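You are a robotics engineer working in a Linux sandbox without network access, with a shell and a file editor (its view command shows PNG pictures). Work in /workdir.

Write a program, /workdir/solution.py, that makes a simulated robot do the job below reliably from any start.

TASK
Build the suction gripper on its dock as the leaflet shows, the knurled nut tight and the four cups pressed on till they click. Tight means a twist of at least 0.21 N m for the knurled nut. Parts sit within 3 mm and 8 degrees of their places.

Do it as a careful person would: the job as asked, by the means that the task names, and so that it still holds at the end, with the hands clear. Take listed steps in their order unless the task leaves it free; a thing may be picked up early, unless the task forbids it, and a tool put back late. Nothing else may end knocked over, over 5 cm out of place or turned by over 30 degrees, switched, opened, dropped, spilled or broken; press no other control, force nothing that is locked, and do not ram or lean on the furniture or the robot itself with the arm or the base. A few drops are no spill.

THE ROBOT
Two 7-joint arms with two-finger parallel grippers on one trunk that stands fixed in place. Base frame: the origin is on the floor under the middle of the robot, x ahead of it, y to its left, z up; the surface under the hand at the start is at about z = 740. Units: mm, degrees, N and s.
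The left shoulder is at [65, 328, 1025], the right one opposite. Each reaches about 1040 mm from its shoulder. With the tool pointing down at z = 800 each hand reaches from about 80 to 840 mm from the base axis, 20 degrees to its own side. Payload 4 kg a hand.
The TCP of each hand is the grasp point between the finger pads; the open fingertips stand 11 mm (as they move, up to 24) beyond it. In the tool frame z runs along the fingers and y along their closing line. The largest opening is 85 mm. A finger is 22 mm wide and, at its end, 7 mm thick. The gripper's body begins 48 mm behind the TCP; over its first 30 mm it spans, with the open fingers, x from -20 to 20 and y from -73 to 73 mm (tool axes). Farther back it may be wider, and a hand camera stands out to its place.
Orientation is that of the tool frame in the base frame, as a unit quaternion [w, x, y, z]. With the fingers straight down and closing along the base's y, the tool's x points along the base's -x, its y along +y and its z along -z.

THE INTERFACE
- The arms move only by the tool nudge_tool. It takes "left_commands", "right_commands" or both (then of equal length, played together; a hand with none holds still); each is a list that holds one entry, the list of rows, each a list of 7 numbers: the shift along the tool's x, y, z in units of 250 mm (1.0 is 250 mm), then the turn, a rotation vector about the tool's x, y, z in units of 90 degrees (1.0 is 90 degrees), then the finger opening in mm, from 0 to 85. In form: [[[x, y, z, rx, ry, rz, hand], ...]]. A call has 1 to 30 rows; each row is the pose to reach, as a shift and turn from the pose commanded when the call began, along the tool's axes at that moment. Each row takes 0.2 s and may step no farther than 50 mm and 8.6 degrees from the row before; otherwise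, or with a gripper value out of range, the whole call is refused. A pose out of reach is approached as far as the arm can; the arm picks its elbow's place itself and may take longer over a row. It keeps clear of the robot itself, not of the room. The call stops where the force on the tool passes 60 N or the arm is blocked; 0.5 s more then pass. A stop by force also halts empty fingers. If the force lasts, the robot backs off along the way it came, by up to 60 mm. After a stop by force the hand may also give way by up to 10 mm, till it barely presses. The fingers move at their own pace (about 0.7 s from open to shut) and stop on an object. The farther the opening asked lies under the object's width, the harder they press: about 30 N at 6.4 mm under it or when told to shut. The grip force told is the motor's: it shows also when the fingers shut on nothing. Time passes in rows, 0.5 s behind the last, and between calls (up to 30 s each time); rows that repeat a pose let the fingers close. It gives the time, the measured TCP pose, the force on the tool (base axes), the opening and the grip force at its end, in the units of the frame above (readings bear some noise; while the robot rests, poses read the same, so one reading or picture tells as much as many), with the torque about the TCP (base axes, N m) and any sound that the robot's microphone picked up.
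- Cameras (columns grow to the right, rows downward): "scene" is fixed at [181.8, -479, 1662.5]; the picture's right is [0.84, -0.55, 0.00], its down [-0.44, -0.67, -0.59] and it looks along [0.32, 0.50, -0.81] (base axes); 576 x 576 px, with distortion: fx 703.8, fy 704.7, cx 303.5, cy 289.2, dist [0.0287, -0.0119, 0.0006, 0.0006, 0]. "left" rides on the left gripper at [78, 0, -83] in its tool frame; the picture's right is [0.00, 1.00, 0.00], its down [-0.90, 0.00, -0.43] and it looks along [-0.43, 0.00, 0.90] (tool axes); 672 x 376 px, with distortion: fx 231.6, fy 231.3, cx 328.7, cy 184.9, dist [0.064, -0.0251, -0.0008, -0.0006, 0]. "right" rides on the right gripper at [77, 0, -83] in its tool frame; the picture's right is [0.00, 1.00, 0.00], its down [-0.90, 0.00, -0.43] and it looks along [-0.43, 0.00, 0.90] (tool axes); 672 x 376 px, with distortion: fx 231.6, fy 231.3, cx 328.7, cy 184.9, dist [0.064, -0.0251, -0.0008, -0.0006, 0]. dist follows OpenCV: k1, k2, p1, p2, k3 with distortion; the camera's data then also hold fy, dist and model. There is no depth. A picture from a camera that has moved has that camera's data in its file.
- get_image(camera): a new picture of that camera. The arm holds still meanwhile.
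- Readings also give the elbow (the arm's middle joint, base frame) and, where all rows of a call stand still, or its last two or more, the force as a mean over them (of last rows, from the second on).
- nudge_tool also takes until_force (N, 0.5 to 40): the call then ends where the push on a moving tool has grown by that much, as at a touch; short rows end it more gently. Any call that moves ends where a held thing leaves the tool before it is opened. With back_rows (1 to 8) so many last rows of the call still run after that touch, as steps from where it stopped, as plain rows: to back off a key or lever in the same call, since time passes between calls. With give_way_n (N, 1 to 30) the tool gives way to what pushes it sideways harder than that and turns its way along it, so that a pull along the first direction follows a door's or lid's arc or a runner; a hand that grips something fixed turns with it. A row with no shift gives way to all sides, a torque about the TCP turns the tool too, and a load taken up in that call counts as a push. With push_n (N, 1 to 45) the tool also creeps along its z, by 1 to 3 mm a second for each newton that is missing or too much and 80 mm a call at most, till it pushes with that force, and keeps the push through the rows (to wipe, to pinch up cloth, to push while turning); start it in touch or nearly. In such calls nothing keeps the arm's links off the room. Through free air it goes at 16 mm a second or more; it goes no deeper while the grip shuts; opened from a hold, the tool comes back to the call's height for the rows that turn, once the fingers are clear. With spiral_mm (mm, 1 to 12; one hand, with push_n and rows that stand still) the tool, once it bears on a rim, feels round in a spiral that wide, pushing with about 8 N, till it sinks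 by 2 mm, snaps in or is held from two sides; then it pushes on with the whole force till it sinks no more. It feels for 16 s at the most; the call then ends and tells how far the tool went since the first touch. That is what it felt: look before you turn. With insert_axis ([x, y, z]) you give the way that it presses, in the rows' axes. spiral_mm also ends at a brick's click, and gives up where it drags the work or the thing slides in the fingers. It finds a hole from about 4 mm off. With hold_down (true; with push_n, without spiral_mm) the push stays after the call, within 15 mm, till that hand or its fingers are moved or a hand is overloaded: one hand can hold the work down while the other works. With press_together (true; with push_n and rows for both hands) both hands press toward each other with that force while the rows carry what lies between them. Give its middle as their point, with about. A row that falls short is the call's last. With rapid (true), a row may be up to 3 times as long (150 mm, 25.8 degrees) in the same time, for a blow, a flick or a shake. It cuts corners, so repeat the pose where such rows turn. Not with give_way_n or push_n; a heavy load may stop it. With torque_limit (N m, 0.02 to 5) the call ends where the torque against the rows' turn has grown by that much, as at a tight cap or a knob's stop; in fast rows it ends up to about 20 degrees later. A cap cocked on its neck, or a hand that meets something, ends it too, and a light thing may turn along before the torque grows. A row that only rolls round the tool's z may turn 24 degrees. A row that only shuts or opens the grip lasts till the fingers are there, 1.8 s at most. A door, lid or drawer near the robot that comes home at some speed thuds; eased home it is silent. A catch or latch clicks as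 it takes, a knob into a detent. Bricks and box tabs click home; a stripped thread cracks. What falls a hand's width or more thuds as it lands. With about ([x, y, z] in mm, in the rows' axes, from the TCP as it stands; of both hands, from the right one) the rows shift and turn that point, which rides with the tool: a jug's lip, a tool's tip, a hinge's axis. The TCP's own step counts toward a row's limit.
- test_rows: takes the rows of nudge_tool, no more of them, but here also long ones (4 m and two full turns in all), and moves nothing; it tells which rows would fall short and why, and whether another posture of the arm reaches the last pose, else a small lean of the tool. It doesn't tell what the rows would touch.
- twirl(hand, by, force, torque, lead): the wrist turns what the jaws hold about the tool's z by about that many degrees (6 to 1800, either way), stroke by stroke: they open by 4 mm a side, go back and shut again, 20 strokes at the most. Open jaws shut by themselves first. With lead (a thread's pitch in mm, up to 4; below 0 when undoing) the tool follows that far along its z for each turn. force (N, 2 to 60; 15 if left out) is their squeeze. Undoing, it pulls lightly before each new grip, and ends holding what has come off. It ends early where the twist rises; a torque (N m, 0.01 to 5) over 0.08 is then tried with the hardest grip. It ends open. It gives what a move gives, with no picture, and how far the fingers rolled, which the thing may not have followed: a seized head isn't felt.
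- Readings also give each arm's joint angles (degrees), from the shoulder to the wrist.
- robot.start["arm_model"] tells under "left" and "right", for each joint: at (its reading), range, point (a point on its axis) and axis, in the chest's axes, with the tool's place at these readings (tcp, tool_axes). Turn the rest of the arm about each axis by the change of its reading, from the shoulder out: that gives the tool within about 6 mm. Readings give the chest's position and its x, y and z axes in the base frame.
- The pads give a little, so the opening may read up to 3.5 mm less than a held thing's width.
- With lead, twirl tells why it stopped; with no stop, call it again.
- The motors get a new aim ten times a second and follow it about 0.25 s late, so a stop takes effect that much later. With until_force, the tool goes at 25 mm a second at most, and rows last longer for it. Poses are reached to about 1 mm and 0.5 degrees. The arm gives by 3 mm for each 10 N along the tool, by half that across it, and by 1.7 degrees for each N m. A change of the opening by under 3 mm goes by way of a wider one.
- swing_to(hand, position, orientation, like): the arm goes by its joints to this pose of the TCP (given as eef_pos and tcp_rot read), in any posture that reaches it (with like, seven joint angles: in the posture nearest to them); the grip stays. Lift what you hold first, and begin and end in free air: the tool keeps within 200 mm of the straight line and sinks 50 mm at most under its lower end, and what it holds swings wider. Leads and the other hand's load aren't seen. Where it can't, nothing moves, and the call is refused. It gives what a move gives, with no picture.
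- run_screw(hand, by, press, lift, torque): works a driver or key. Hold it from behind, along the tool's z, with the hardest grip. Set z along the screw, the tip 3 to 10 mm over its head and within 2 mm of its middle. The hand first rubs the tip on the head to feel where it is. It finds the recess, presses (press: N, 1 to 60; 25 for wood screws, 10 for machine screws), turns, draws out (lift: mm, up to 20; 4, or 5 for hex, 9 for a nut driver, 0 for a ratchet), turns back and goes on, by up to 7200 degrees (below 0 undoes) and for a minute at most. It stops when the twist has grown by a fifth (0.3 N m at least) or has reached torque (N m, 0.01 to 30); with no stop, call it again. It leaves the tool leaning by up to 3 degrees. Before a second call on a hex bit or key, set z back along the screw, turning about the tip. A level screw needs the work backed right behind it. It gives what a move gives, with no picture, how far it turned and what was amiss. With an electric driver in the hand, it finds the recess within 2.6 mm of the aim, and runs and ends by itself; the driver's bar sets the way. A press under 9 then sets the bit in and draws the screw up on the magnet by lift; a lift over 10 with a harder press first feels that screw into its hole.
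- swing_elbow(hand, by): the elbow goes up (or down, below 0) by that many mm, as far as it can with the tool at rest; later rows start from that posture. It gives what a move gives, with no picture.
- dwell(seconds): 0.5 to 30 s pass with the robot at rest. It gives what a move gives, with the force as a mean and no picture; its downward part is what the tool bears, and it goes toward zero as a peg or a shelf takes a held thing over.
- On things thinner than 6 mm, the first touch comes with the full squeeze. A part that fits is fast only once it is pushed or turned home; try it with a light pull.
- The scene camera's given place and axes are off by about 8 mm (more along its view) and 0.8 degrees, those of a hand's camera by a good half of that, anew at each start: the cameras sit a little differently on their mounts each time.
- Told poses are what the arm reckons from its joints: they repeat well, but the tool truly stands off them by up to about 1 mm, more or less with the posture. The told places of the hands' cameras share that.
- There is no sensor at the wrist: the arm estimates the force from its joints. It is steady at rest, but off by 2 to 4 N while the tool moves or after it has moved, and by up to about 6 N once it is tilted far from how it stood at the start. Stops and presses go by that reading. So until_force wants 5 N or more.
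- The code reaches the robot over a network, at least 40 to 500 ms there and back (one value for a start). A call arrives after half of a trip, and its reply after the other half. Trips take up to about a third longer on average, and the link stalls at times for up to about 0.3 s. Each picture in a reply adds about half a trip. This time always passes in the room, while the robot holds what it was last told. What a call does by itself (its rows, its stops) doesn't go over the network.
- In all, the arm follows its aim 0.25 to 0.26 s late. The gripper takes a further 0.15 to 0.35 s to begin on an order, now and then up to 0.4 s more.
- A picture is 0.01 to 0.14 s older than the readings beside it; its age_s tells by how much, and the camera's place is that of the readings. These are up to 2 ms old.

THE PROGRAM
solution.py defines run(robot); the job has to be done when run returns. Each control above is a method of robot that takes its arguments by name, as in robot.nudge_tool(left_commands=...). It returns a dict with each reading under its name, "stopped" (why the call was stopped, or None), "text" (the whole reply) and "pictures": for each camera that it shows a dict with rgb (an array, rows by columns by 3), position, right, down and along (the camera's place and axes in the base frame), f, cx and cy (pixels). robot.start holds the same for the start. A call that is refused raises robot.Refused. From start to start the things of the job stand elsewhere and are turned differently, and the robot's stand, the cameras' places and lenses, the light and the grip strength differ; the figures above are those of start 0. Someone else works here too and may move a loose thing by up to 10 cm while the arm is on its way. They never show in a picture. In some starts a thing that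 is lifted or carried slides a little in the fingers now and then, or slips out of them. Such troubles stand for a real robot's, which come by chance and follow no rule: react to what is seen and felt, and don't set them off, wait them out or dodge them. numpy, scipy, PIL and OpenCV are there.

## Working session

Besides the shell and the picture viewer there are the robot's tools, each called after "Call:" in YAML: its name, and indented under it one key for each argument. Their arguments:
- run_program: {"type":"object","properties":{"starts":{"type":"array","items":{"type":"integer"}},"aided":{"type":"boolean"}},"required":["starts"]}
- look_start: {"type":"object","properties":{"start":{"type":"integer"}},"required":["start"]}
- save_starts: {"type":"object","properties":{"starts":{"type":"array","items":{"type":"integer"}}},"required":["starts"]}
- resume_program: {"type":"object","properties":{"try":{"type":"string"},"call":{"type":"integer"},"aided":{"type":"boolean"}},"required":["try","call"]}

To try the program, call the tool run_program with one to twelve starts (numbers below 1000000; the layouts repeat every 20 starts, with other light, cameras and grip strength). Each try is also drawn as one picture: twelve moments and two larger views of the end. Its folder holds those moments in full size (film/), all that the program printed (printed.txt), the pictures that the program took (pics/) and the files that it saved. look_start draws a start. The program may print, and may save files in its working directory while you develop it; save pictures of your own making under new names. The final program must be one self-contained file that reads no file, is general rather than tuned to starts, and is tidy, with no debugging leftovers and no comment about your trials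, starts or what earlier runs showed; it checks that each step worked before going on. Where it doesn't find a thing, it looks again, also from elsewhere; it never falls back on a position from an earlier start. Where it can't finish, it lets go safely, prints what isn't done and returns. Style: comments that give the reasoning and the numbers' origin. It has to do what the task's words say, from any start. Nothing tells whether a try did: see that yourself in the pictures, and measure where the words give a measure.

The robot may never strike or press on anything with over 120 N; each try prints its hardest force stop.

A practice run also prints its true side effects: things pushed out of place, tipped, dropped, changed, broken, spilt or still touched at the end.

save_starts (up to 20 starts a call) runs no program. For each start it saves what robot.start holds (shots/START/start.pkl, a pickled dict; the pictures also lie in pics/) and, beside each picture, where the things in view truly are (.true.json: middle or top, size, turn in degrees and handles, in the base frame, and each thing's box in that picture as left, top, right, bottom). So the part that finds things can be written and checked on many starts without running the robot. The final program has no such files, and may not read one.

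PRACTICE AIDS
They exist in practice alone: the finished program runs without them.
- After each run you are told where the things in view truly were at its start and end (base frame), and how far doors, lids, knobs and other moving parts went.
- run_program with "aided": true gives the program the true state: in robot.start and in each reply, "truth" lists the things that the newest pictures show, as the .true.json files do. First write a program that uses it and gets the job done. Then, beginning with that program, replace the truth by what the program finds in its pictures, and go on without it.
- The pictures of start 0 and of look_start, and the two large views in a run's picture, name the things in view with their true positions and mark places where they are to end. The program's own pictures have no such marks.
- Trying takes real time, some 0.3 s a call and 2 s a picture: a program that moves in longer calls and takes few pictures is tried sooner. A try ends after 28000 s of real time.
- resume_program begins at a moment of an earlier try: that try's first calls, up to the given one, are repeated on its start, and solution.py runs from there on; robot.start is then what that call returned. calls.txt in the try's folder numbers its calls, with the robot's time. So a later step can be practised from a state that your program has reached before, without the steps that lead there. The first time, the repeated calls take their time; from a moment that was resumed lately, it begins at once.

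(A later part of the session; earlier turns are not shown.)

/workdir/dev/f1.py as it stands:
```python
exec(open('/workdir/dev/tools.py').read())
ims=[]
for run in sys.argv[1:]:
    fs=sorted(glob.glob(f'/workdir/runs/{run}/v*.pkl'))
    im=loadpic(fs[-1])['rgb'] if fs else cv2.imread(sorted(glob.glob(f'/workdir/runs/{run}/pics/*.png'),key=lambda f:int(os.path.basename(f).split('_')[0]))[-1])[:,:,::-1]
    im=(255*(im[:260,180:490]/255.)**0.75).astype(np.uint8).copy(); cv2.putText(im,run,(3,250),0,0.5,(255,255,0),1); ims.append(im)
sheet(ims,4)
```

View /workdir/runs/029_start117/film.png

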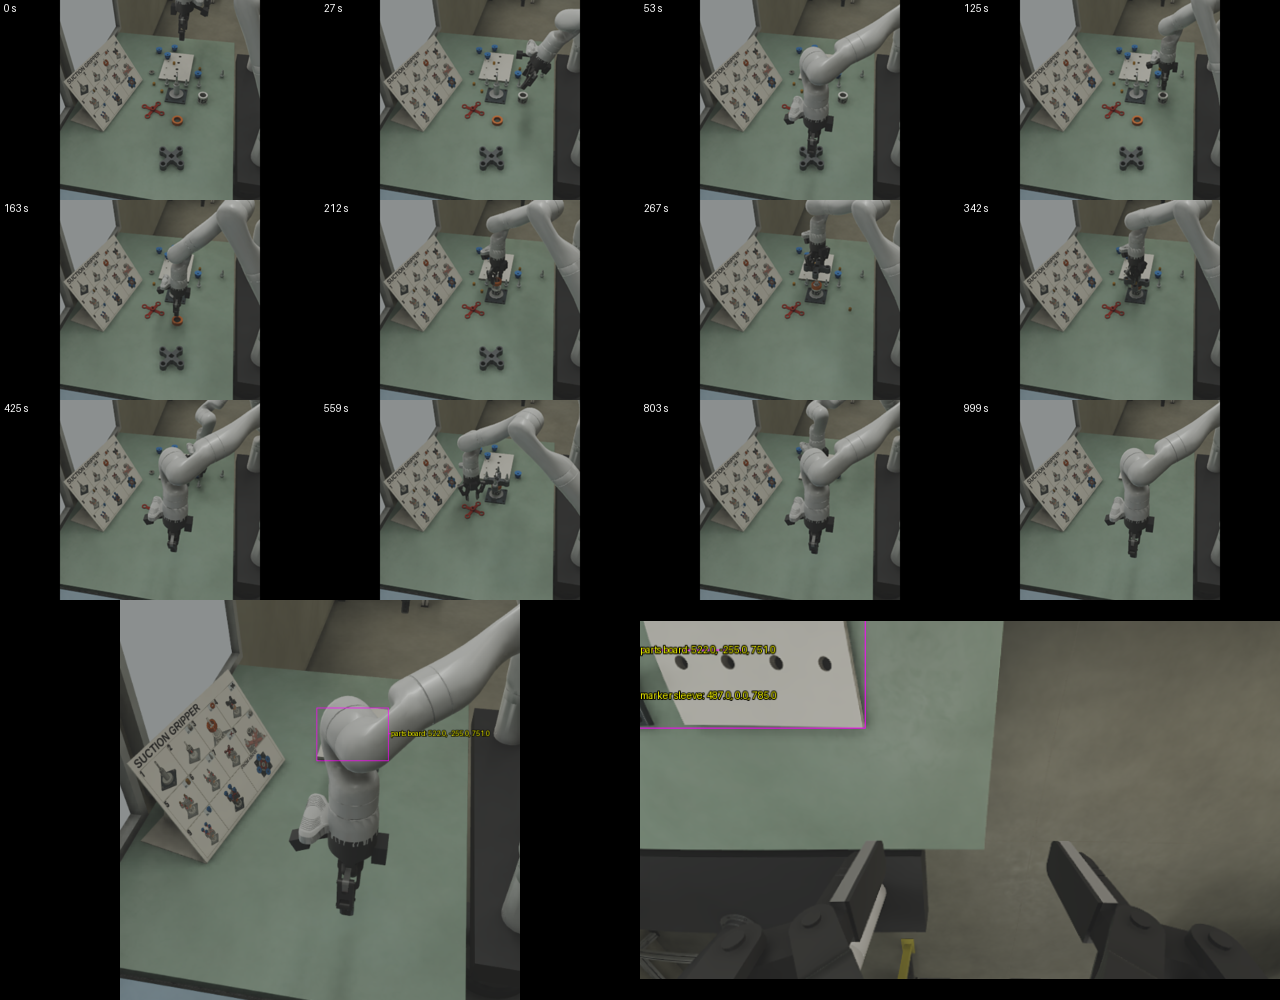

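View /workdir/runs/029_start118/film.png

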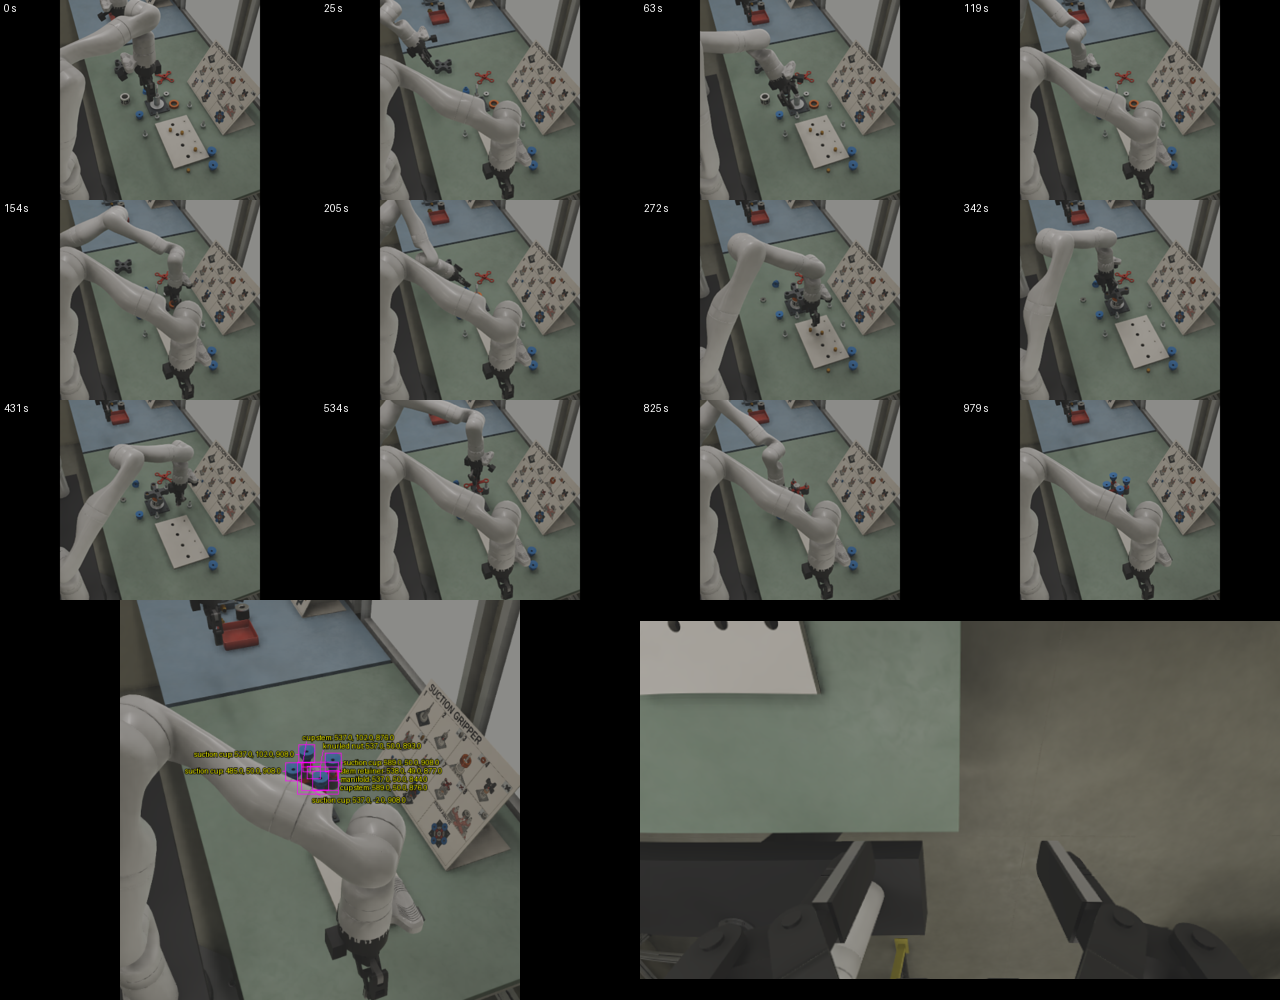

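```bash
cd /workdir/runs; ls 029_start117/film; tail -25 029_start117/calls.txt | cut -c1-260; for d in 029_*; do echo $d $(grep -ci -E "click|snap" $d/calls.txt) $(wc -l < $d/calls.txt); done
```

```text
00_0s.png
01_27s.png
02_53s.png
03_125s.png
04_163s.png
05_212s.png
06_267s.png
07_342s.png
08_425s.png
09_559s.png
10_803s.png
11_999s.png
298 948.3 s nudge_tool
299 949.2 s nudge_tool
300 950.6 s nudge_tool
301 952.8 s nudge_tool
302 953.0 s get_image
303 958.2 s nudge_tool
304 958.5 s get_image
305 960.6 s nudge_tool
306 964.7 s nudge_tool
307 966.3 s nudge_tool
308 966.5 s get_image
309 970.0 s nudge_tool
310 973.6 s nudge_tool
311 973.9 s get_image
312 976.4 s nudge_tool
313 979.0 s nudge_tool
314 979.9 s nudge_tool
315 981.3 s nudge_tool
316 983.4 s nudge_tool
317 983.7 s get_image
318 988.3 s nudge_tool
319 988.6 s get_image
320 993.8 s nudge_tool
321 998.1 s nudge_tool
322 999.2 s swing_elbow
029_start100 0 319
029_start104 0 359
029_start107 0 328
029_start110 0 354
029_start111 0 320
029_start112 0 383
029_start113 0 369
029_start115 0 411
029_start116 0 362
029_start117 0 322
029_start118 0 348
029_start119 0 348
```

Call:
run_program:
  starts: [221,222,223,225,226,228,229,234,240,247,250,253]

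```text
start 221: the program ran to its end; ended at 925 s after 335 calls; force stops 0; side effects: none; picture: runs/030_start221/film.png
truly, at the start (base frame, mm): marker sleeve middle [452.0, -37.0, 763.0], turned 19.0 degrees; bumper ring middle [513.0, 180.0, 749.0], turned -94.0 degrees; manifold middle [599.0, 400.0, 756.0], turned -42.0 degrees; stem retainer middle [726.0, 181.0, 749.0], turned -41.0 degrees; bronze filter middle [653.0, -44.0, 749.0], turned -152.0 degrees; cup stem middle [743.0, -461.0, 765.0], turned -55.0 degrees; bronze filter middle [658.0, -317.0, 763.0], turned 41.0 degrees; cup stem middle [739.0, -70.0, 765.0], turned 2.0 degrees; bronze filter middle [738.0, -407.0, 749.0], turned 151.0 degrees; cup stem middle [758.0, -310.0, 765.0], turned 62.0 degrees; bronze filter middle [618.0, -87.0, 759.0], turned 36.0 degrees; cup stem middle [356.0, -163.0, 765.0], turned -156.0 degrees; knurled nut middle [499.0, 44.0, 747.0], turned -115.0 degrees; suction cup middle [730.0, 15.0, 758.0], turned 74.0 degrees; suction cup middle [649.0, -132.0, 758.0], turned -94.0 degrees; suction cup middle [782.0, -234.0, 758.0], turned -67.0 degrees
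truly, at the end (base frame, mm): marker sleeve middle [587.0, -49.0, 785.0], turned 17.0 degrees; bumper ring middle [587.0, -49.0, 817.0], turned -97.0 degrees; manifold middle [587.0, -50.0, 844.0], turned -88.0 degrees; stem retainer middle [588.0, -50.0, 877.0], turned -89.0 degrees; cup stem middle [536.0, -52.0, 876.0], turned -53.0 degrees; cup stem middle [589.0, -102.0, 876.0], turned 60.0 degrees; cup stem middle [639.0, -49.0, 876.0], turned -157.0 degrees; knurled nut middle [587.0, -50.0, 893.0], turned -147.0 degrees; suction cup middle [586.0, 2.0, 908.0], turned 74.0 degrees; suction cup middle [639.0, -49.0, 908.0], turned -114.0 degrees; suction cup middle [536.0, -52.0, 908.0], turned -67.0 degrees; suction cup middle [589.0, -102.0, 908.0], turned 78.0 degrees; parts board middle [622.0, -305.0, 751.0], turned -90.0 degrees
The gripper is built.

start 222: the program ran to its end; ended at 854 s after 295 calls; force stops 0; side effects: none; picture: runs/030_start222/film.png
truly, at the start (base frame, mm): marker sleeve middle [433.0, 136.0, 763.0], turned -98.0 degrees; bumper ring middle [344.0, 34.0, 749.0], turned -99.0 degrees; manifold middle [610.0, 390.0, 756.0], turned 87.0 degrees; stem retainer middle [575.0, 150.0, 749.0], turned -47.0 degrees; bronze filter middle [577.0, -231.0, 763.0], turned 6.0 degrees; cup stem middle [590.0, -96.0, 765.0], turned -100.0 degrees; bronze filter middle [649.0, -385.0, 749.0], turned 15.0 degrees; cup stem middle [333.0, -152.0, 765.0], turned 49.0 degrees; bronze filter middle [555.0, -490.0, 749.0], turned -160.0 degrees; cup stem middle [658.0, -239.0, 765.0], turned 90.0 degrees; bronze filter middle [677.0, -183.0, 749.0], turned -158.0 degrees; cup stem middle [390.0, -277.0, 765.0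], turned 13.0 degrees; knurled nut middle [355.0, -50.0, 747.0], turned 149.0 degrees; suction cup middle [377.0, -367.0, 758.0], turned 101.0 degrees; suction cup middle [605.0, 8.0, 758.0], turned 86.0 degrees; suction cup middle [495.0, -420.0, 772.0], turned 56.0 degrees
truly, at the end (base frame, mm): marker sleeve middle [487.0, -50.0, 785.0], turned -101.0 degrees; bumper ring middle [487.0, -49.0, 817.0], turned -103.0 degrees; manifold middle [487.0, -49.0, 844.0], turned 90.0 degrees; stem retainer middle [487.0, -49.0, 877.0], turned -90.0 degrees; cup stem middle [487.0, -101.0, 876.0], turned -99.0 degrees; cup stem middle [538.0, -49.0, 876.0], turned 50.0 degrees; cup stem middle [435.0, -49.0, 876.0], turned 90.0 degrees; cup stem middle [486.0, 3.0, 876.0], turned 14.0 degrees; knurled nut middle [487.0, -50.0, 893.0], turned 90.0 degrees; suction cup middle [486.0, 3.0, 908.0], turned 111.0 degrees; suction cup middle [487.0, -101.0, 908.0], turned 85.0 degrees; suction cup middle [538.0, -49.0, 908.0], turned 56.0 degrees; suction cup middle [435.0, -49.0, 908.0], turned 121.0 degrees; parts board middle [529.0, -299.0, 751.0], turned -89.0 degrees
The gripper is built.

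start 223: the program ran to its end; ended at 871 s after 309 calls; force stops 0; side effects: none; picture: runs/030_start223/film.png
truly, at the start (base frame, mm): marker sleeve middle [655.0, 160.0, 763.0], turned -149.0 degrees; bumper ring middle [347.0, 26.0, 749.0], turned 56.0 degrees; manifold middle [425.0, 460.0, 756.0], turned -61.0 degrees; stem retainer middle [637.0, 307.0, 749.0], turned -54.0 degrees; bronze filter middle [617.0, -307.0, 749.0], turned 98.0 degrees; cup stem middle [686.0, 76.0, 765.0], turned 42.0 degrees; bronze filter middle [386.0, -198.0, 749.0], turned -70.0 degrees; cup stem middle [710.0, -304.0, 765.0], turned 23.0 degrees; bronze filter middle [581.0, -145.0, 763.0], turned 162.0 degrees; cup stem middle [417.0, -342.0, 765.0], turned 80.0 degrees; bronze filter middle [390.0, -89.0, 749.0], turned 172.0 degrees; cup stem middle [599.0, 54.0, 765.0], turned -115.0 degrees; knurled nut middle [377.0, 172.0, 747.0], turned 95.0 degrees; suction cup middle [567.0, -353.0, 758.0], turned 163.0 degrees; suction cup middle [670.0, -123.0, 758.0], turned 116.0 degrees; suction cup middle [400.0, -275.0, 758.0], turned -9.0 degrees
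truly, at the end (base frame, mm): marker sleeve middle [488.0, 100.0, 785.0], turned -150.0 degrees; bumper ring middle [487.0, 100.0, 817.0], turned 55.0 degrees; manifold middle [487.0, 101.0, 844.0], turned -90.0 degrees; stem retainer middle [487.0, 101.0, 877.0], turned -90.0 degrees; cup stem middle [436.0, 100.0, 876.0], turned 43.0 degrees; cup stem middle [488.0, 48.0, 876.0], turned 26.0 degrees; cup stem middle [488.0, 153.0, 876.0], turned 80.0 degrees; knurled nut middle [487.0, 100.0, 893.0], turned 60.0 degrees; suction cup middle [539.0, 101.0, 908.0], turned -78.0 degrees
Trying again: the cup slipped out of the fingers.
The gripper is built.

start 225: the program ran to its end; ended at 1049 s after 373 calls; force stops 0; side effects: none; picture: runs/030_start225/film.png
truly, at the start (base frame, mm): marker sleeve middle [621.0, 51.0, 763.0], turned -112.0 degrees; bumper ring middle [710.0, 100.0, 749.0], turned 153.0 degrees; manifold middle [416.0, 124.0, 756.0], turned -151.0 degrees; stem retainer middle [601.0, 437.0, 749.0], turned -172.0 degrees; bronze filter middle [705.0, 17.0, 749.0], turned -133.0 degrees; cup stem middle [370.0, -107.0, 765.0], turned 103.0 degrees; bronze filter middle [432.0, -51.0, 749.0], turned 13.0 degrees; cup stem middle [486.0, -45.0, 751.0], turned 178.0 degrees; bronze filter middle [675.0, -70.0, 749.0], turned -115.0 degrees; cup stem middle [704.0, -151.0, 765.0], turned -175.0 degrees; bronze filter middle [718.0, -326.0, 749.0], turned -159.0 degrees; cup stem middle [416.0, -231.0, 765.0], turned 79.0 degrees; knurled nut middle [658.0, 190.0, 747.0], turned -65.0 degrees; suction cup middle [730.0, -37.0, 758.0], turned 104.0 degrees; suction cup middle [597.0, -248.0, 772.0], turned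 -74.0 degrees; suction cup middle [552.0, -371.0, 758.0], turned 146.0 degrees
truly, at the end (base frame, mm): marker sleeve middle [537.0, 50.0, 785.0], turned -107.0 degrees; bumper ring middle [537.0, 51.0, 817.0], turned 169.0 degrees; manifold middle [537.0, 50.0, 844.0], turned -179.0 degrees; stem retainer middle [536.0, 51.0, 877.0], turned -179.0 degrees; cup stem middle [588.0, 51.0, 876.0], turned 100.0 degrees; cup stem middle [537.0, -2.0, 876.0], turned -16.0 degrees; cup stem middle [485.0, 49.0, 876.0], turned -174.0 degrees; cup stem middle [536.0, 102.0, 876.0], turned 80.0 degrees; knurled nut middle [537.0, 50.0, 893.0], turned -93.0 degrees; suction cup middle [537.0, -2.0, 908.0], turned 104.0 degrees; suction cup middle [485.0, 49.0, 908.0], turned -74.0 degrees; suction cup middle [536.0, 102.0, 908.0], turned 146.0 degrees; suction cup middle [588.0, 51.0, 908.0], turned -52.0 degrees
Trying again: the sleeve is not in the fingers as planned.
The gripper is built.

start 226: the program ran to its end; ended at 1047 s after 356 calls; force stops 0; side effects: none; picture: runs/030_start226/film.png
truly, at the start (base frame, mm): marker sleeve middle [627.0, 139.0, 763.0], turned 152.0 degrees; bumper ring middle [524.0, 232.0, 749.0], turned 46.0 degrees; manifold middle [567.0, 577.0, 756.0], turned -119.0 degrees; stem retainer middle [527.0, 377.0, 749.0], turned -78.0 degrees; bronze filter middle [620.0, -62.0, 763.0], turned 32.0 degrees; cup stem middle [392.0, 19.0, 765.0], turned -25.0 degrees; bronze filter middle [416.0, 136.0, 749.0], turned -41.0 degrees; cup stem middle [425.0, 116.0, 750.0], turned -119.0 degrees; bronze filter middle [527.0, -97.0, 763.0], turned -153.0 degrees; cup stem middle [372.0, -132.0, 765.0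], turned -24.0 degrees; bronze filter middle [689.0, -76.0, 749.0], turned 152.0 degrees; cup stem middle [679.0, -187.0, 765.0], turned -82.0 degrees; knurled nut middle [638.0, 220.0, 747.0], turned -147.0 degrees; suction cup middle [542.0, -286.0, 758.0], turned -72.0 degrees; suction cup middle [537.0, 46.0, 758.0], turned -176.0 degrees; suction cup middle [444.0, -256.0, 758.0], turned 35.0 degrees
truly, at the end (base frame, mm): marker sleeve middle [537.0, 150.0, 785.0], turned 151.0 degrees; bumper ring middle [537.0, 150.0, 817.0], turned 16.0 degrees; manifold middle [537.0, 150.0, 844.0], turned 178.0 degrees; stem retainer middle [537.0, 151.0, 877.0], turned -92.0 degrees; cup stem middle [535.0, 99.0, 876.0], turned -69.0 degrees; cup stem middle [485.0, 152.0, 876.0], turned -82.0 degrees; knurled nut middle [537.0, 150.0, 893.0], turned -172.0 degrees; suction cup middle [539.0, 203.0, 908.0], turned -73.0 degrees; suction cup middle [535.0, 99.0, 908.0], turned -176.0 degrees; suction cup middle [485.0, 152.0, 908.0], turned 35.0 degrees; suction cup middle [589.0, 149.0, 908.0], turned -7.0 degrees
Trying again: the retainer is not in the fingers as planned.
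The gripper is built.

start 228: the program ran to its end; ended at 976 s after 330 calls; force stops 0; side effects: none; picture: runs/030_start228/film.png
truly, at the start (base frame, mm): marker sleeve middle [620.0, 66.0, 763.0], turned -1.0 degrees; bumper ring middle [470.0, 133.0, 749.0], turned -119.0 degrees; manifold middle [372.0, 388.0, 756.0], turned -86.0 degrees; stem retainer middle [660.0, 255.0, 749.0], turned -74.0 degrees; bronze filter middle [410.0, -319.0, 749.0], turned -102.0 degrees; cup stem middle [558.0, 48.0, 765.0], turned 51.0 degrees; bronze filter middle [519.0, -32.0, 749.0], turned -23.0 degrees; cup stem middle [351.0, -153.0, 765.0], turned 103.0 degrees; bronze filter middle [595.0, -351.0, 749.0], turned -58.0 degrees; cup stem middle [397.0, 63.0, 765.0], turned -161.0 degrees; bronze filter middle [415.0, -240.0, 749.0], turned -70.0 degrees; cup stem middle [345.0, -229.0, 765.0], turned 93.0 degrees; knurled nut middle [332.0, 40.0, 747.0], turned 93.0 degrees; suction cup middle [649.0, -138.0, 758.0], turned 72.0 degrees; suction cup middle [500.0, -141.0, 772.0], turned 95.0 degrees; suction cup middle [656.0, -281.0, 758.0], turned -113.0 degrees
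truly, at the end (base frame, mm): marker sleeve middle [487.0, 49.0, 785.0], turned 3.0 degrees; bumper ring middle [487.0, 50.0, 817.0], turned -153.0 degrees; manifold middle [487.0, 50.0, 844.0], turned -90.0 degrees; stem retainer middle [486.0, 50.0, 877.0], turned -91.0 degrees; cup stem middle [538.0, 50.0, 876.0], turned 50.0 degrees; cup stem middle [486.0, -2.0, 876.0], turned 100.0 degrees; cup stem middle [487.0, 102.0, 876.0], turned -158.0 degrees; cup stem middle [435.0, 50.0, 876.0], turned 95.0 degrees; knurled nut middle [487.0, 50.0, 893.0], turned 58.0 degrees; suction cup middle [486.0, -2.0, 908.0], turned 72.0 degrees; suction cup middle [487.0, 102.0, 908.0], turned 95.0 degrees; suction cup middle [435.0, 50.0, 908.0], turned -113.0 degrees
The gripper is built.

start 229: the program ran to its end; ended at 991 s after 364 calls; force stops 0; side effects: none; picture: runs/030_start229/film.png
truly, at the start (base frame, mm): marker sleeve middle [703.0, 100.0, 763.0], turned -157.0 degrees; bumper ring middle [491.0, 226.0, 749.0], turned 165.0 degrees; manifold middle [529.0, 455.0, 756.0], turned -24.0 degrees; stem retainer middle [644.0, 246.0, 749.0], turned -37.0 degrees; bronze filter middle [431.0, -38.0, 749.0], turned 134.0 degrees; cup stem middle [615.0, 87.0, 765.0], turned -172.0 degrees; bronze filter middle [535.0, -105.0, 763.0], turned 158.0 degrees; cup stem middle [594.0, -346.0, 765.0], turned -129.0 degrees; bronze filter middle [437.0, 48.0, 749.0], turned 175.0 degrees; cup stem middle [736.0, -92.0, 765.0], turned -46.0 degrees; bronze filter middle [584.0, -228.0, 763.0], turned 107.0 degrees; cup stem middle [719.0, 26.0, 765.0], turned -151.0 degrees; knurled nut middle [468.0, 318.0, 747.0], turned -175.0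 degrees; suction cup middle [720.0, -158.0, 758.0], turned 149.0 degrees; suction cup middle [538.0, 10.0, 758.0], turned 172.0 degrees; suction cup middle [569.0, -279.0, 772.0], turned -69.0 degrees
truly, at the end (base frame, mm): marker sleeve middle [537.0, 99.0, 785.0], turned -160.0 degrees; bumper ring middle [536.0, 100.0, 817.0], turned 165.0 degrees; manifold middle [537.0, 99.0, 844.0], turned 0.0 degrees; stem retainer middle [538.0, 99.0, 877.0], turned 0.0 degrees; cup stem middle [589.0, 99.0, 876.0], turned -171.0 degrees; cup stem middle [538.0, 151.0, 876.0], turned -132.0 degrees; cup stem middle [537.0, 48.0, 876.0], turned -45.0 degrees; cup stem middle [485.0, 100.0, 876.0], turned -153.0 degrees; knurled nut middle [537.0, 100.0, 893.0], turned 153.0 degrees; suction cup middle [485.0, 100.0, 908.0], turned 148.0 degrees; suction cup middle [589.0, 99.0, 908.0], turned 97.0 degrees; suction cup middle [538.0, 151.0, 908.0], turned -69.0 degrees; suction cup middle [537.0, 48.0, 908.0], turned 62.0 degrees
Trying again: the manifold slipped out of the fingers.
Trying again: the cup slipped out of the fingers.
The gripper is built.

start 234: the program ran to its end; ended at 970 s after 356 calls; force stops 0; side effects: none; picture: runs/030_start234/film.png
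truly, at the start (base frame, mm): marker sleeve middle [415.0, 162.0, 763.0], turned 2.0 degrees; bumper ring middle [265.0, 180.0, 749.0], turned 59.0 degrees; manifold middle [543.0, 430.0, 756.0], turned -14.0 degrees; stem retainer middle [655.0, 251.0, 749.0], turned -62.0 degrees; bronze filter middle [451.0, -391.0, 749.0], turned 123.0 degrees; cup stem middle [619.0, 21.0, 765.0], turned 112.0 degrees; bronze filter middle [501.0, -300.0, 763.0], turned 84.0 degrees; cup stem middle [363.0, -184.0, 765.0], turned 45.0 degrees; bronze filter middle [540.0, -3.0, 759.0], turned -81.0 degrees; cup stem middle [666.0, -328.0, 765.0], turned -31.0 degrees; bronze filter middle [520.0, -333.0, 763.0], turned 17.0 degrees; cup stem middle [385.0, -338.0, 765.0], turned -170.0 degrees; knurled nut middle [399.0, -56.0, 747.0], turned 5.0 degrees; suction cup middle [603.0, 172.0, 758.0], turned -178.0 degrees; suction cup middle [612.0, 110.0, 758.0], turned -32.0 degrees; suction cup middle [670.0, -268.0, 758.0], turned -44.0 degrees
truly, at the end (base frame, mm): marker sleeve middle [487.0, 50.0, 785.0], turned 10.0 degrees; bumper ring middle [487.0, 50.0, 817.0], turned 58.0 degrees; manifold middle [487.0, 50.0, 844.0], turned 0.0 degrees; stem retainer middle [487.0, 49.0, 877.0], turned -90.0 degrees; cup stem middle [487.0, -3.0, 876.0], turned 114.0 degrees; cup stem middle [539.0, 50.0, 876.0], turned 45.0 degrees; cup stem middle [434.0, 50.0, 876.0], turned -29.0 degrees; knurled nut middle [487.0, 50.0, 893.0], turned -29.0 degrees; suction cup middle [539.0, 50.0, 908.0], turned -169.0 degrees; suction cup middle [487.0, 102.0, 908.0], turned -32.0 degrees
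Trying again: the sleeve is not in the fingers as planned.
The gripper is built.

start 240: the program ran to its end; ended at 1012 s after 337 calls; force stops 0; side effects: none; picture: runs/030_start240/film.png
truly, at the start (base frame, mm): marker sleeve middle [444.0, 233.0, 763.0], turned 104.0 degrees; bumper ring middle [380.0, 368.0, 749.0], turned 128.0 degrees; manifold middle [446.0, 526.0, 756.0], turned -58.0 degrees; stem retainer middle [592.0, 257.0, 749.0], turned -36.0 degrees; bronze filter middle [574.0, 110.0, 749.0], turned 14.0 degrees; cup stem middle [354.0, 157.0, 765.0], turned 39.0 degrees; bronze filter middle [409.0, 83.0, 749.0], turned -122.0 degrees; cup stem middle [749.0, -193.0, 765.0], turned -125.0 degrees; bronze filter middle [649.0, -41.0, 749.0], turned -30.0 degrees; cup stem middle [632.0, 110.0, 765.0], turned -88.0 degrees; bronze filter middle [664.0, -86.0, 749.0], turned 41.0 degrees; cup stem middle [487.0, 75.0, 765.0], turned 48.0 degrees; knurled nut middle [384.0, 216.0, 747.0], turned -97.0 degrees; suction cup middle [612.0, 47.0, 758.0], turned 142.0 degrees; suction cup middle [378.0, -112.0, 758.0], turned 147.0 degrees; suction cup middle [575.0, -290.0, 758.0], turned -114.0 degrees
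truly, at the end (base frame, mm): marker sleeve middle [486.0, 150.0, 785.0], turned 109.0 degrees; bumper ring middle [487.0, 150.0, 817.0], turned 131.0 degrees; manifold middle [487.0, 150.0, 844.0], turned -90.0 degrees; stem retainer middle [487.0, 151.0, 877.0], turned 0.0 degrees; cup stem middle [539.0, 150.0, 876.0], turned 40.0 degrees; cup stem middle [487.0, 98.0, 876.0], turned -124.0 degrees; cup stem middle [435.0, 151.0, 876.0], turned -89.0 degrees; cup stem middle [487.0, 203.0, 876.0], turned 48.0 degrees; knurled nut middle [487.0, 150.0, 893.0], turned -147.0 degrees; suction cup middle [487.0, 203.0, 908.0], turned 151.0 degrees; suction cup middle [539.0, 150.0, 908.0], turned -153.0 degrees; suction cup middle [487.0, 98.0, 908.0], turned -114.0 degrees; suction cup middle [435.0, 151.0, 908.0], turned 40.0 degrees
Trying again: the nut slipped out of the fingers.
The gripper is built.

start 247: the program ran to its end; ended at 1165 s after 336 calls; force stops 0; side effects: none; picture: runs/030_start247/film.png
truly, at the start (base frame, mm): marker sleeve middle [418.0, 147.0, 763.0], turned 98.0 degrees; bumper ring middle [758.0, 84.0, 749.0], turned 75.0 degrees; manifold middle [632.0, 476.0, 756.0], turned 112.0 degrees; stem retainer middle [694.0, 234.0, 749.0], turned -42.0 degrees; bronze filter middle [426.0, -268.0, 749.0], turned -117.0 degrees; cup stem middle [678.0, -19.0, 765.0], turned 100.0 degrees; bronze filter middle [608.0, -276.0, 763.0], turned 20.0 degrees; cup stem middle [349.0, -228.0, 765.0], turned -148.0 degrees; bronze filter middle [533.0, -285.0, 763.0], turned -147.0 degrees; cup stem middle [605.0, 29.0, 765.0], turned 121.0 degrees; bronze filter middle [560.0, -94.0, 763.0], turned 162.0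 degrees; cup stem middle [575.0, -379.0, 765.0], turned -110.0 degrees; knurled nut middle [658.0, 58.0, 747.0], turned 62.0 degrees; suction cup middle [509.0, -373.0, 758.0], turned -18.0 degrees; suction cup middle [725.0, -304.0, 758.0], turned 131.0 degrees; suction cup middle [503.0, -42.0, 757.0], turned 91.0 degrees
truly, at the end (base frame, mm): marker sleeve middle [538.0, 50.0, 785.0], turned 96.0 degrees; bumper ring middle [538.0, 50.0, 817.0], turned 77.0 degrees; manifold middle [537.0, 51.0, 844.0], turned 88.0 degrees; stem retainer middle [537.0, 51.0, 877.0], turned -93.0 degrees; cup stem middle [535.0, -1.0, 876.0], turned 98.0 degrees; cup stem middle [589.0, 49.0, 876.0], turned 118.0 degrees; cup stem middle [486.0, 53.0, 876.0], turned -114.0 degrees; knurled nut middle [537.0, 50.0, 893.0], turned 33.0 degrees; suction cup middle [589.0, 49.0, 908.0], turned -18.0 degrees; suction cup middle [535.0, -1.0, 908.0], turned 130.0 degrees; suction cup middle [539.0, 103.0, 908.0], turned 86.0 degrees; suction cup middle [486.0, 53.0, 908.0], turned 119.0 degrees
The gripper is built.

start 250: the program ran to its end; ended at 1345 s after 384 calls; force stops 0; side effects: none; picture: runs/030_start250/film.png
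truly, at the start (base frame, mm): marker sleeve middle [545.0, 207.0, 763.0], turned 21.0 degrees; bumper ring middle [829.0, 52.0, 749.0], turned 27.0 degrees; manifold middle [637.0, 521.0, 756.0], turned -79.0 degrees; stem retainer middle [712.0, 326.0, 749.0], turned -58.0 degrees; bronze filter middle [615.0, 178.0, 749.0], turned 143.0 degrees; cup stem middle [457.0, -31.0, 765.0], turned -54.0 degrees; bronze filter middle [616.0, -179.0, 763.0], turned 25.0 degrees; cup stem middle [498.0, -335.0, 765.0], turned -70.0 degrees; bronze filter middle [758.0, -130.0, 763.0], turned 80.0 degrees; cup stem middle [602.0, -368.0, 765.0], turned -53.0 degrees; bronze filter middle [783.0, -254.0, 749.0], turned -76.0 degrees; cup stem middle [432.0, -192.0, 765.0], turned -96.0 degrees; knurled nut middle [710.0, 115.0, 747.0], turned -89.0 degrees; suction cup middle [547.0, 3.0, 758.0], turned 44.0 degrees; suction cup middle [665.0, -116.0, 772.0], turned 27.0 degrees; suction cup middle [823.0, -215.0, 758.0], turned -149.0 degrees
truly, at the end (base frame, mm): marker sleeve middle [637.0, 100.0, 785.0], turned 22.0 degrees; bumper ring middle [637.0, 100.0, 817.0], turned -17.0 degrees; manifold middle [637.0, 100.0, 844.0], turned -92.0 degrees; stem retainer middle [637.0, 100.0, 877.0], turned -92.0 degrees; cup stem middle [638.0, 152.0, 876.0], turned -53.0 degrees; cup stem middle [584.0, 101.0, 876.0], turned -71.0 degrees; cup stem middle [688.0, 98.0, 876.0], turned -54.0 degrees; cup stem middle [635.0, 48.0, 876.0], turned -99.0 degrees; knurled nut middle [637.0, 100.0, 893.0], turned -139.0 degrees; suction cup middle [638.0, 152.0, 908.0], turned 44.0 degrees; suction cup middle [584.0, 101.0, 908.0], turned 28.0 degrees; suction cup middle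 [688.0, 98.0, 908.0], turned -148.0 degrees; suction cup middle [635.0, 48.0, 908.0], turned 147.0 degrees
Trying again: the nut is not in the fingers as planned.
The gripper is built.

start 253: the program ran to its end; ended at 1282 s after 486 calls; force stops 0; side effects: none; picture: runs/030_start253/film.png
truly, at the start (base frame, mm): marker sleeve middle [681.0, -42.0, 763.0], turned -107.0 degrees; bumper ring middle [446.0, 102.0, 749.0], turned -35.0 degrees; manifold middle [719.0, 363.0, 756.0], turned -170.0 degrees; stem retainer middle [637.0, 103.0, 749.0], turned -143.0 degrees; bronze filter middle [733.0, -405.0, 748.0], turned 91.0 degrees; cup stem middle [606.0, -496.0, 765.0], turned -96.0 degrees; bronze filter middle [501.0, -72.0, 749.0], turned 33.0 degrees; cup stem middle [476.0, 11.0, 765.0], turned 13.0 degrees; bronze filter middle [479.0, -432.0, 749.0], turned 2.0 degrees; cup stem middle [487.0, -239.0, 765.0], turned 30.0 degrees; bronze filter middle [634.0, -461.0, 748.0], turned -180.0 degrees; cup stem middle [464.0, -386.0, 765.0], turned 72.0 degrees; knurled nut middle [404.0, -11.0, 747.0], turned 24.0 degrees; suction cup middle [641.0, -210.0, 772.0], turned -113.0 degrees; suction cup middle [556.0, -139.0, 758.0], turned 58.0 degrees; suction cup middle [749.0, -249.0, 758.0], turned 169.0 degrees
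truly, at the end (base frame, mm): marker sleeve middle [587.0, -49.0, 785.0], turned -108.0 degrees; bumper ring middle [587.0, -49.0, 817.0], turned -33.0 degrees; manifold middle [587.0, -50.0, 844.0], turned -180.0 degrees; stem retainer middle [588.0, -50.0, 877.0], turned -180.0 degrees; cup stem middle [587.0, -102.0, 876.0], turned -94.0 degrees; cup stem middle [587.0, 2.0, 876.0], turned 31.0 degrees; cup stem middle [535.0, -51.0, 876.0], turned 71.0 degrees; knurled nut middle [587.0, -50.0, 893.0], turned -7.0 degrees; suction cup middle [535.0, -51.0, 908.0], turned -113.0 degrees; suction cup middle [587.0, 2.0, 908.0], turned 56.0 degrees; suction cup middle [587.0, -102.0, 908.0], turned 169.0 degrees; suction cup middle [639.0, -50.0, 908.0], turned -65.0 degrees; parts board middle [622.0, -305.0, 751.0], turned -90.0 degrees
Trying again: the filter is not in the fingers as planned.
Trying again: the filter is not in the fingers as planned.
Trying again: the filter is not in the fingers as planned.
Trying again: the filter slipped out of the fingers.
The gripper is built.
```

```bash
cd /workdir/runs; OMP_NUM_THREADS=1 python3 ../dev/f1.py 030_*
```

```text
(no output)
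```

View /workdir/tmp/m.png

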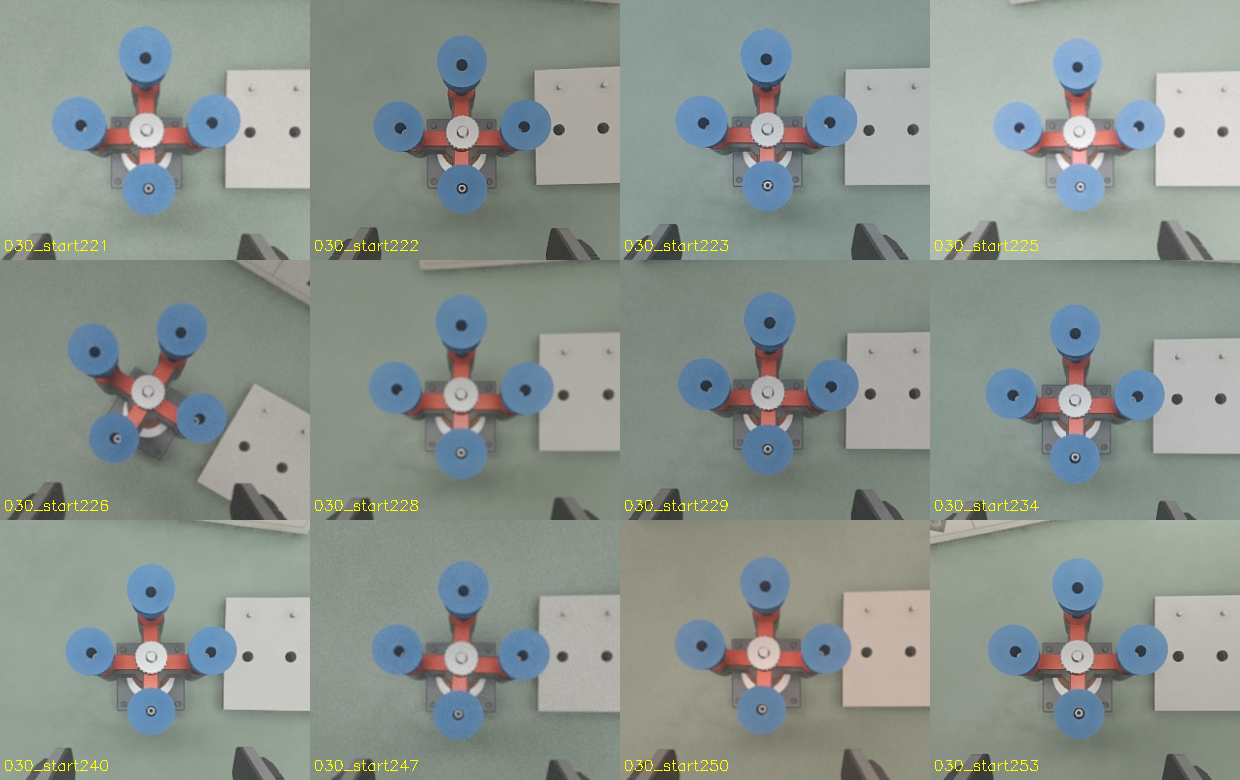

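```bash
cd /workdir; ls runs/030_start253/pics/*.png | wc -l; ls runs/030_start253/pics/*.png | xargs -n1 basename | tr '\n' ' '; grep -n "not in the fingers as planned" -B28 -A12 solution.py | head -150
```

```text
146
000_left.png 000_right.png 000_scene.png 006_left.png 009_left.png 011_left.png 014_left.png 018_right.png 021_right.png 023_right.png 026_right.png 032_right.png 035_right.png 038_right.png 043_right.png 046_right.png 054_right.png 058_left.png 063_left.png 065_left.png 072_left.png 076_left.png 082_left.png 084_left.png 089_left.png 094_right.png 099_right.png 101_right.png 106_right.png 109_left.png 114_left.png 118_left.png 125_left.png 129_right.png 134_right.png 137_right.png 143_right.png 145_right.png 149_right.png 153_right.png 158_right.png 161_right.png 163_right.png 167_right.png 169_right.png 174_right.png 177_right.png 182_right.png 185_right.png 189_right.png 193_right.png 198_right.png 203_right.png 205_right.png 209_right.png 213_right.png 215_right.png 219_right.png 223_right.png 228_right.png 230_right.png 235_right.png 239_right.png 247_right.png 251_right.png 254_right.png 258_right.png 264_right.png 267_right.png 270_right.png 274_right.png 277_right.png 281_right.png 284_right.png 289_right.png 294_right.png 298_right.png 301_right.png 304_right.png 306_right.png 308_right.png 312_left.png 315_left.png 317_left.png 320_left.png 322_left.png 324_left.png 328_right.png 330_right.png 332_right.png 335_right.png 338_right.png 340_right.png 344_left.png 346_left.png 350_right.png 352_right.png 354_right.png 356_right.png 358_right.png 362_right.png 365_right.png 371_right.png 373_right.png 375_right.png 379_right.png 381_right.png 386_right.png 388_right.png 393_right.png 396_right.png 401_right.png 403_right.png 407_right.png 410_right.png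 416_right.png 418_right.png 422_right.png 425_right.png 430_right.png 433_right.png 438_left.png 442_left.png 444_left.png 449_left.png 453_right.png 459_right.png 462_right.png 477_right.png 479_right.png 483_right.png 485_right.png 490_right.png 493_left.png 498_left.png 500_left.png 506_left.png 509_right.png 513_right.png 515_right.png 520_right.png 522_right.png 526_right.png 529_right.png 535_right.png 537_right.png 1761-        self.room.update(arm.look(), pick.part)
1762-        if self.room.missing(pick.part.kind) > missing:
1763-            self.look_over(pick.part.middle)
1764-
1765-    def take(self, pick):
1766-        """Brings the fingers round the part and grips it."""
1767-        arm, hold = pick.arm, pick.hold
1768-        self.go(arm, pick.hand.shifted(pick.way_out), hold.opening)
1769-        if abs(arm.opening - hold.opening) > 2:
1770-            arm.grip(hold.opening)
1771-        width = 0 if arm.move(pick.hand, pace=5, rest=1, until_force=TOUCH + 2) else arm.grip(0)
1772-        if pick.rough and 7 < width < hold.opening - 2:
1773-            self.pick, self.held = pick._replace(hold=hold._replace(width=width)), hold.part
1774-            self.room.replace(pick.part, None)
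1775-            arm.move(pick.hand.shifted(pick.way_out), pace=5, rest=1, until_force=2 * TOUCH)
1776-            return
1777-        if abs(width - hold.width) < 3.5:
1778-            view = arm.look()
1779-            # The pads bring the part to the middle between them; otherwise it is where it stood.
1780-            self.pick, self.held = pick, hold.part.shifted((view.hand.inverse() * pick.hand).p * [1, 0, 1])
1781-            if self.see_in_hand(view, lifted=False) < 4:
1782-                self.room.replace(pick.part, None)
1783-                return
1784-        # The next try is made from another side, after a look from above.
1785-        self.let_go(arm, hold.opening, pick.way_out)
1786-        arm.barred.append(pick.hand)
1787-        self.planner.surprises.append(pick.part.middle)
1788-        self.look_over(pick.part.middle, pick.part)
1789:        raise Hitch(f"the {pick.part.kind} is not in the fingers as planned")
1790-
1791-    def let_go(self, arm, opening, way_out=HOVER * Z):
1792-        """Opens the fingers and draws the hand back."""
1793-        self.pick = self.held = None
1794-        if arm.gap != opening:
1795-            arm.grip(opening)
1796-        arm.move(arm.pose.shifted(way_out), pace=25, rest=2)
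1797-
1798-    def check_held(self, plan):
1799-        """If the part is no longer between the fingers, it is looked for, first on the seats it may have hit."""
1800-        pick, arm, dock = self.pick, self.pick.arm, self.room.one("dock")
1801-        if (arm.grip(0) if arm.reply["stopped"] else arm.opening) > pick.hold.width - 8:
```

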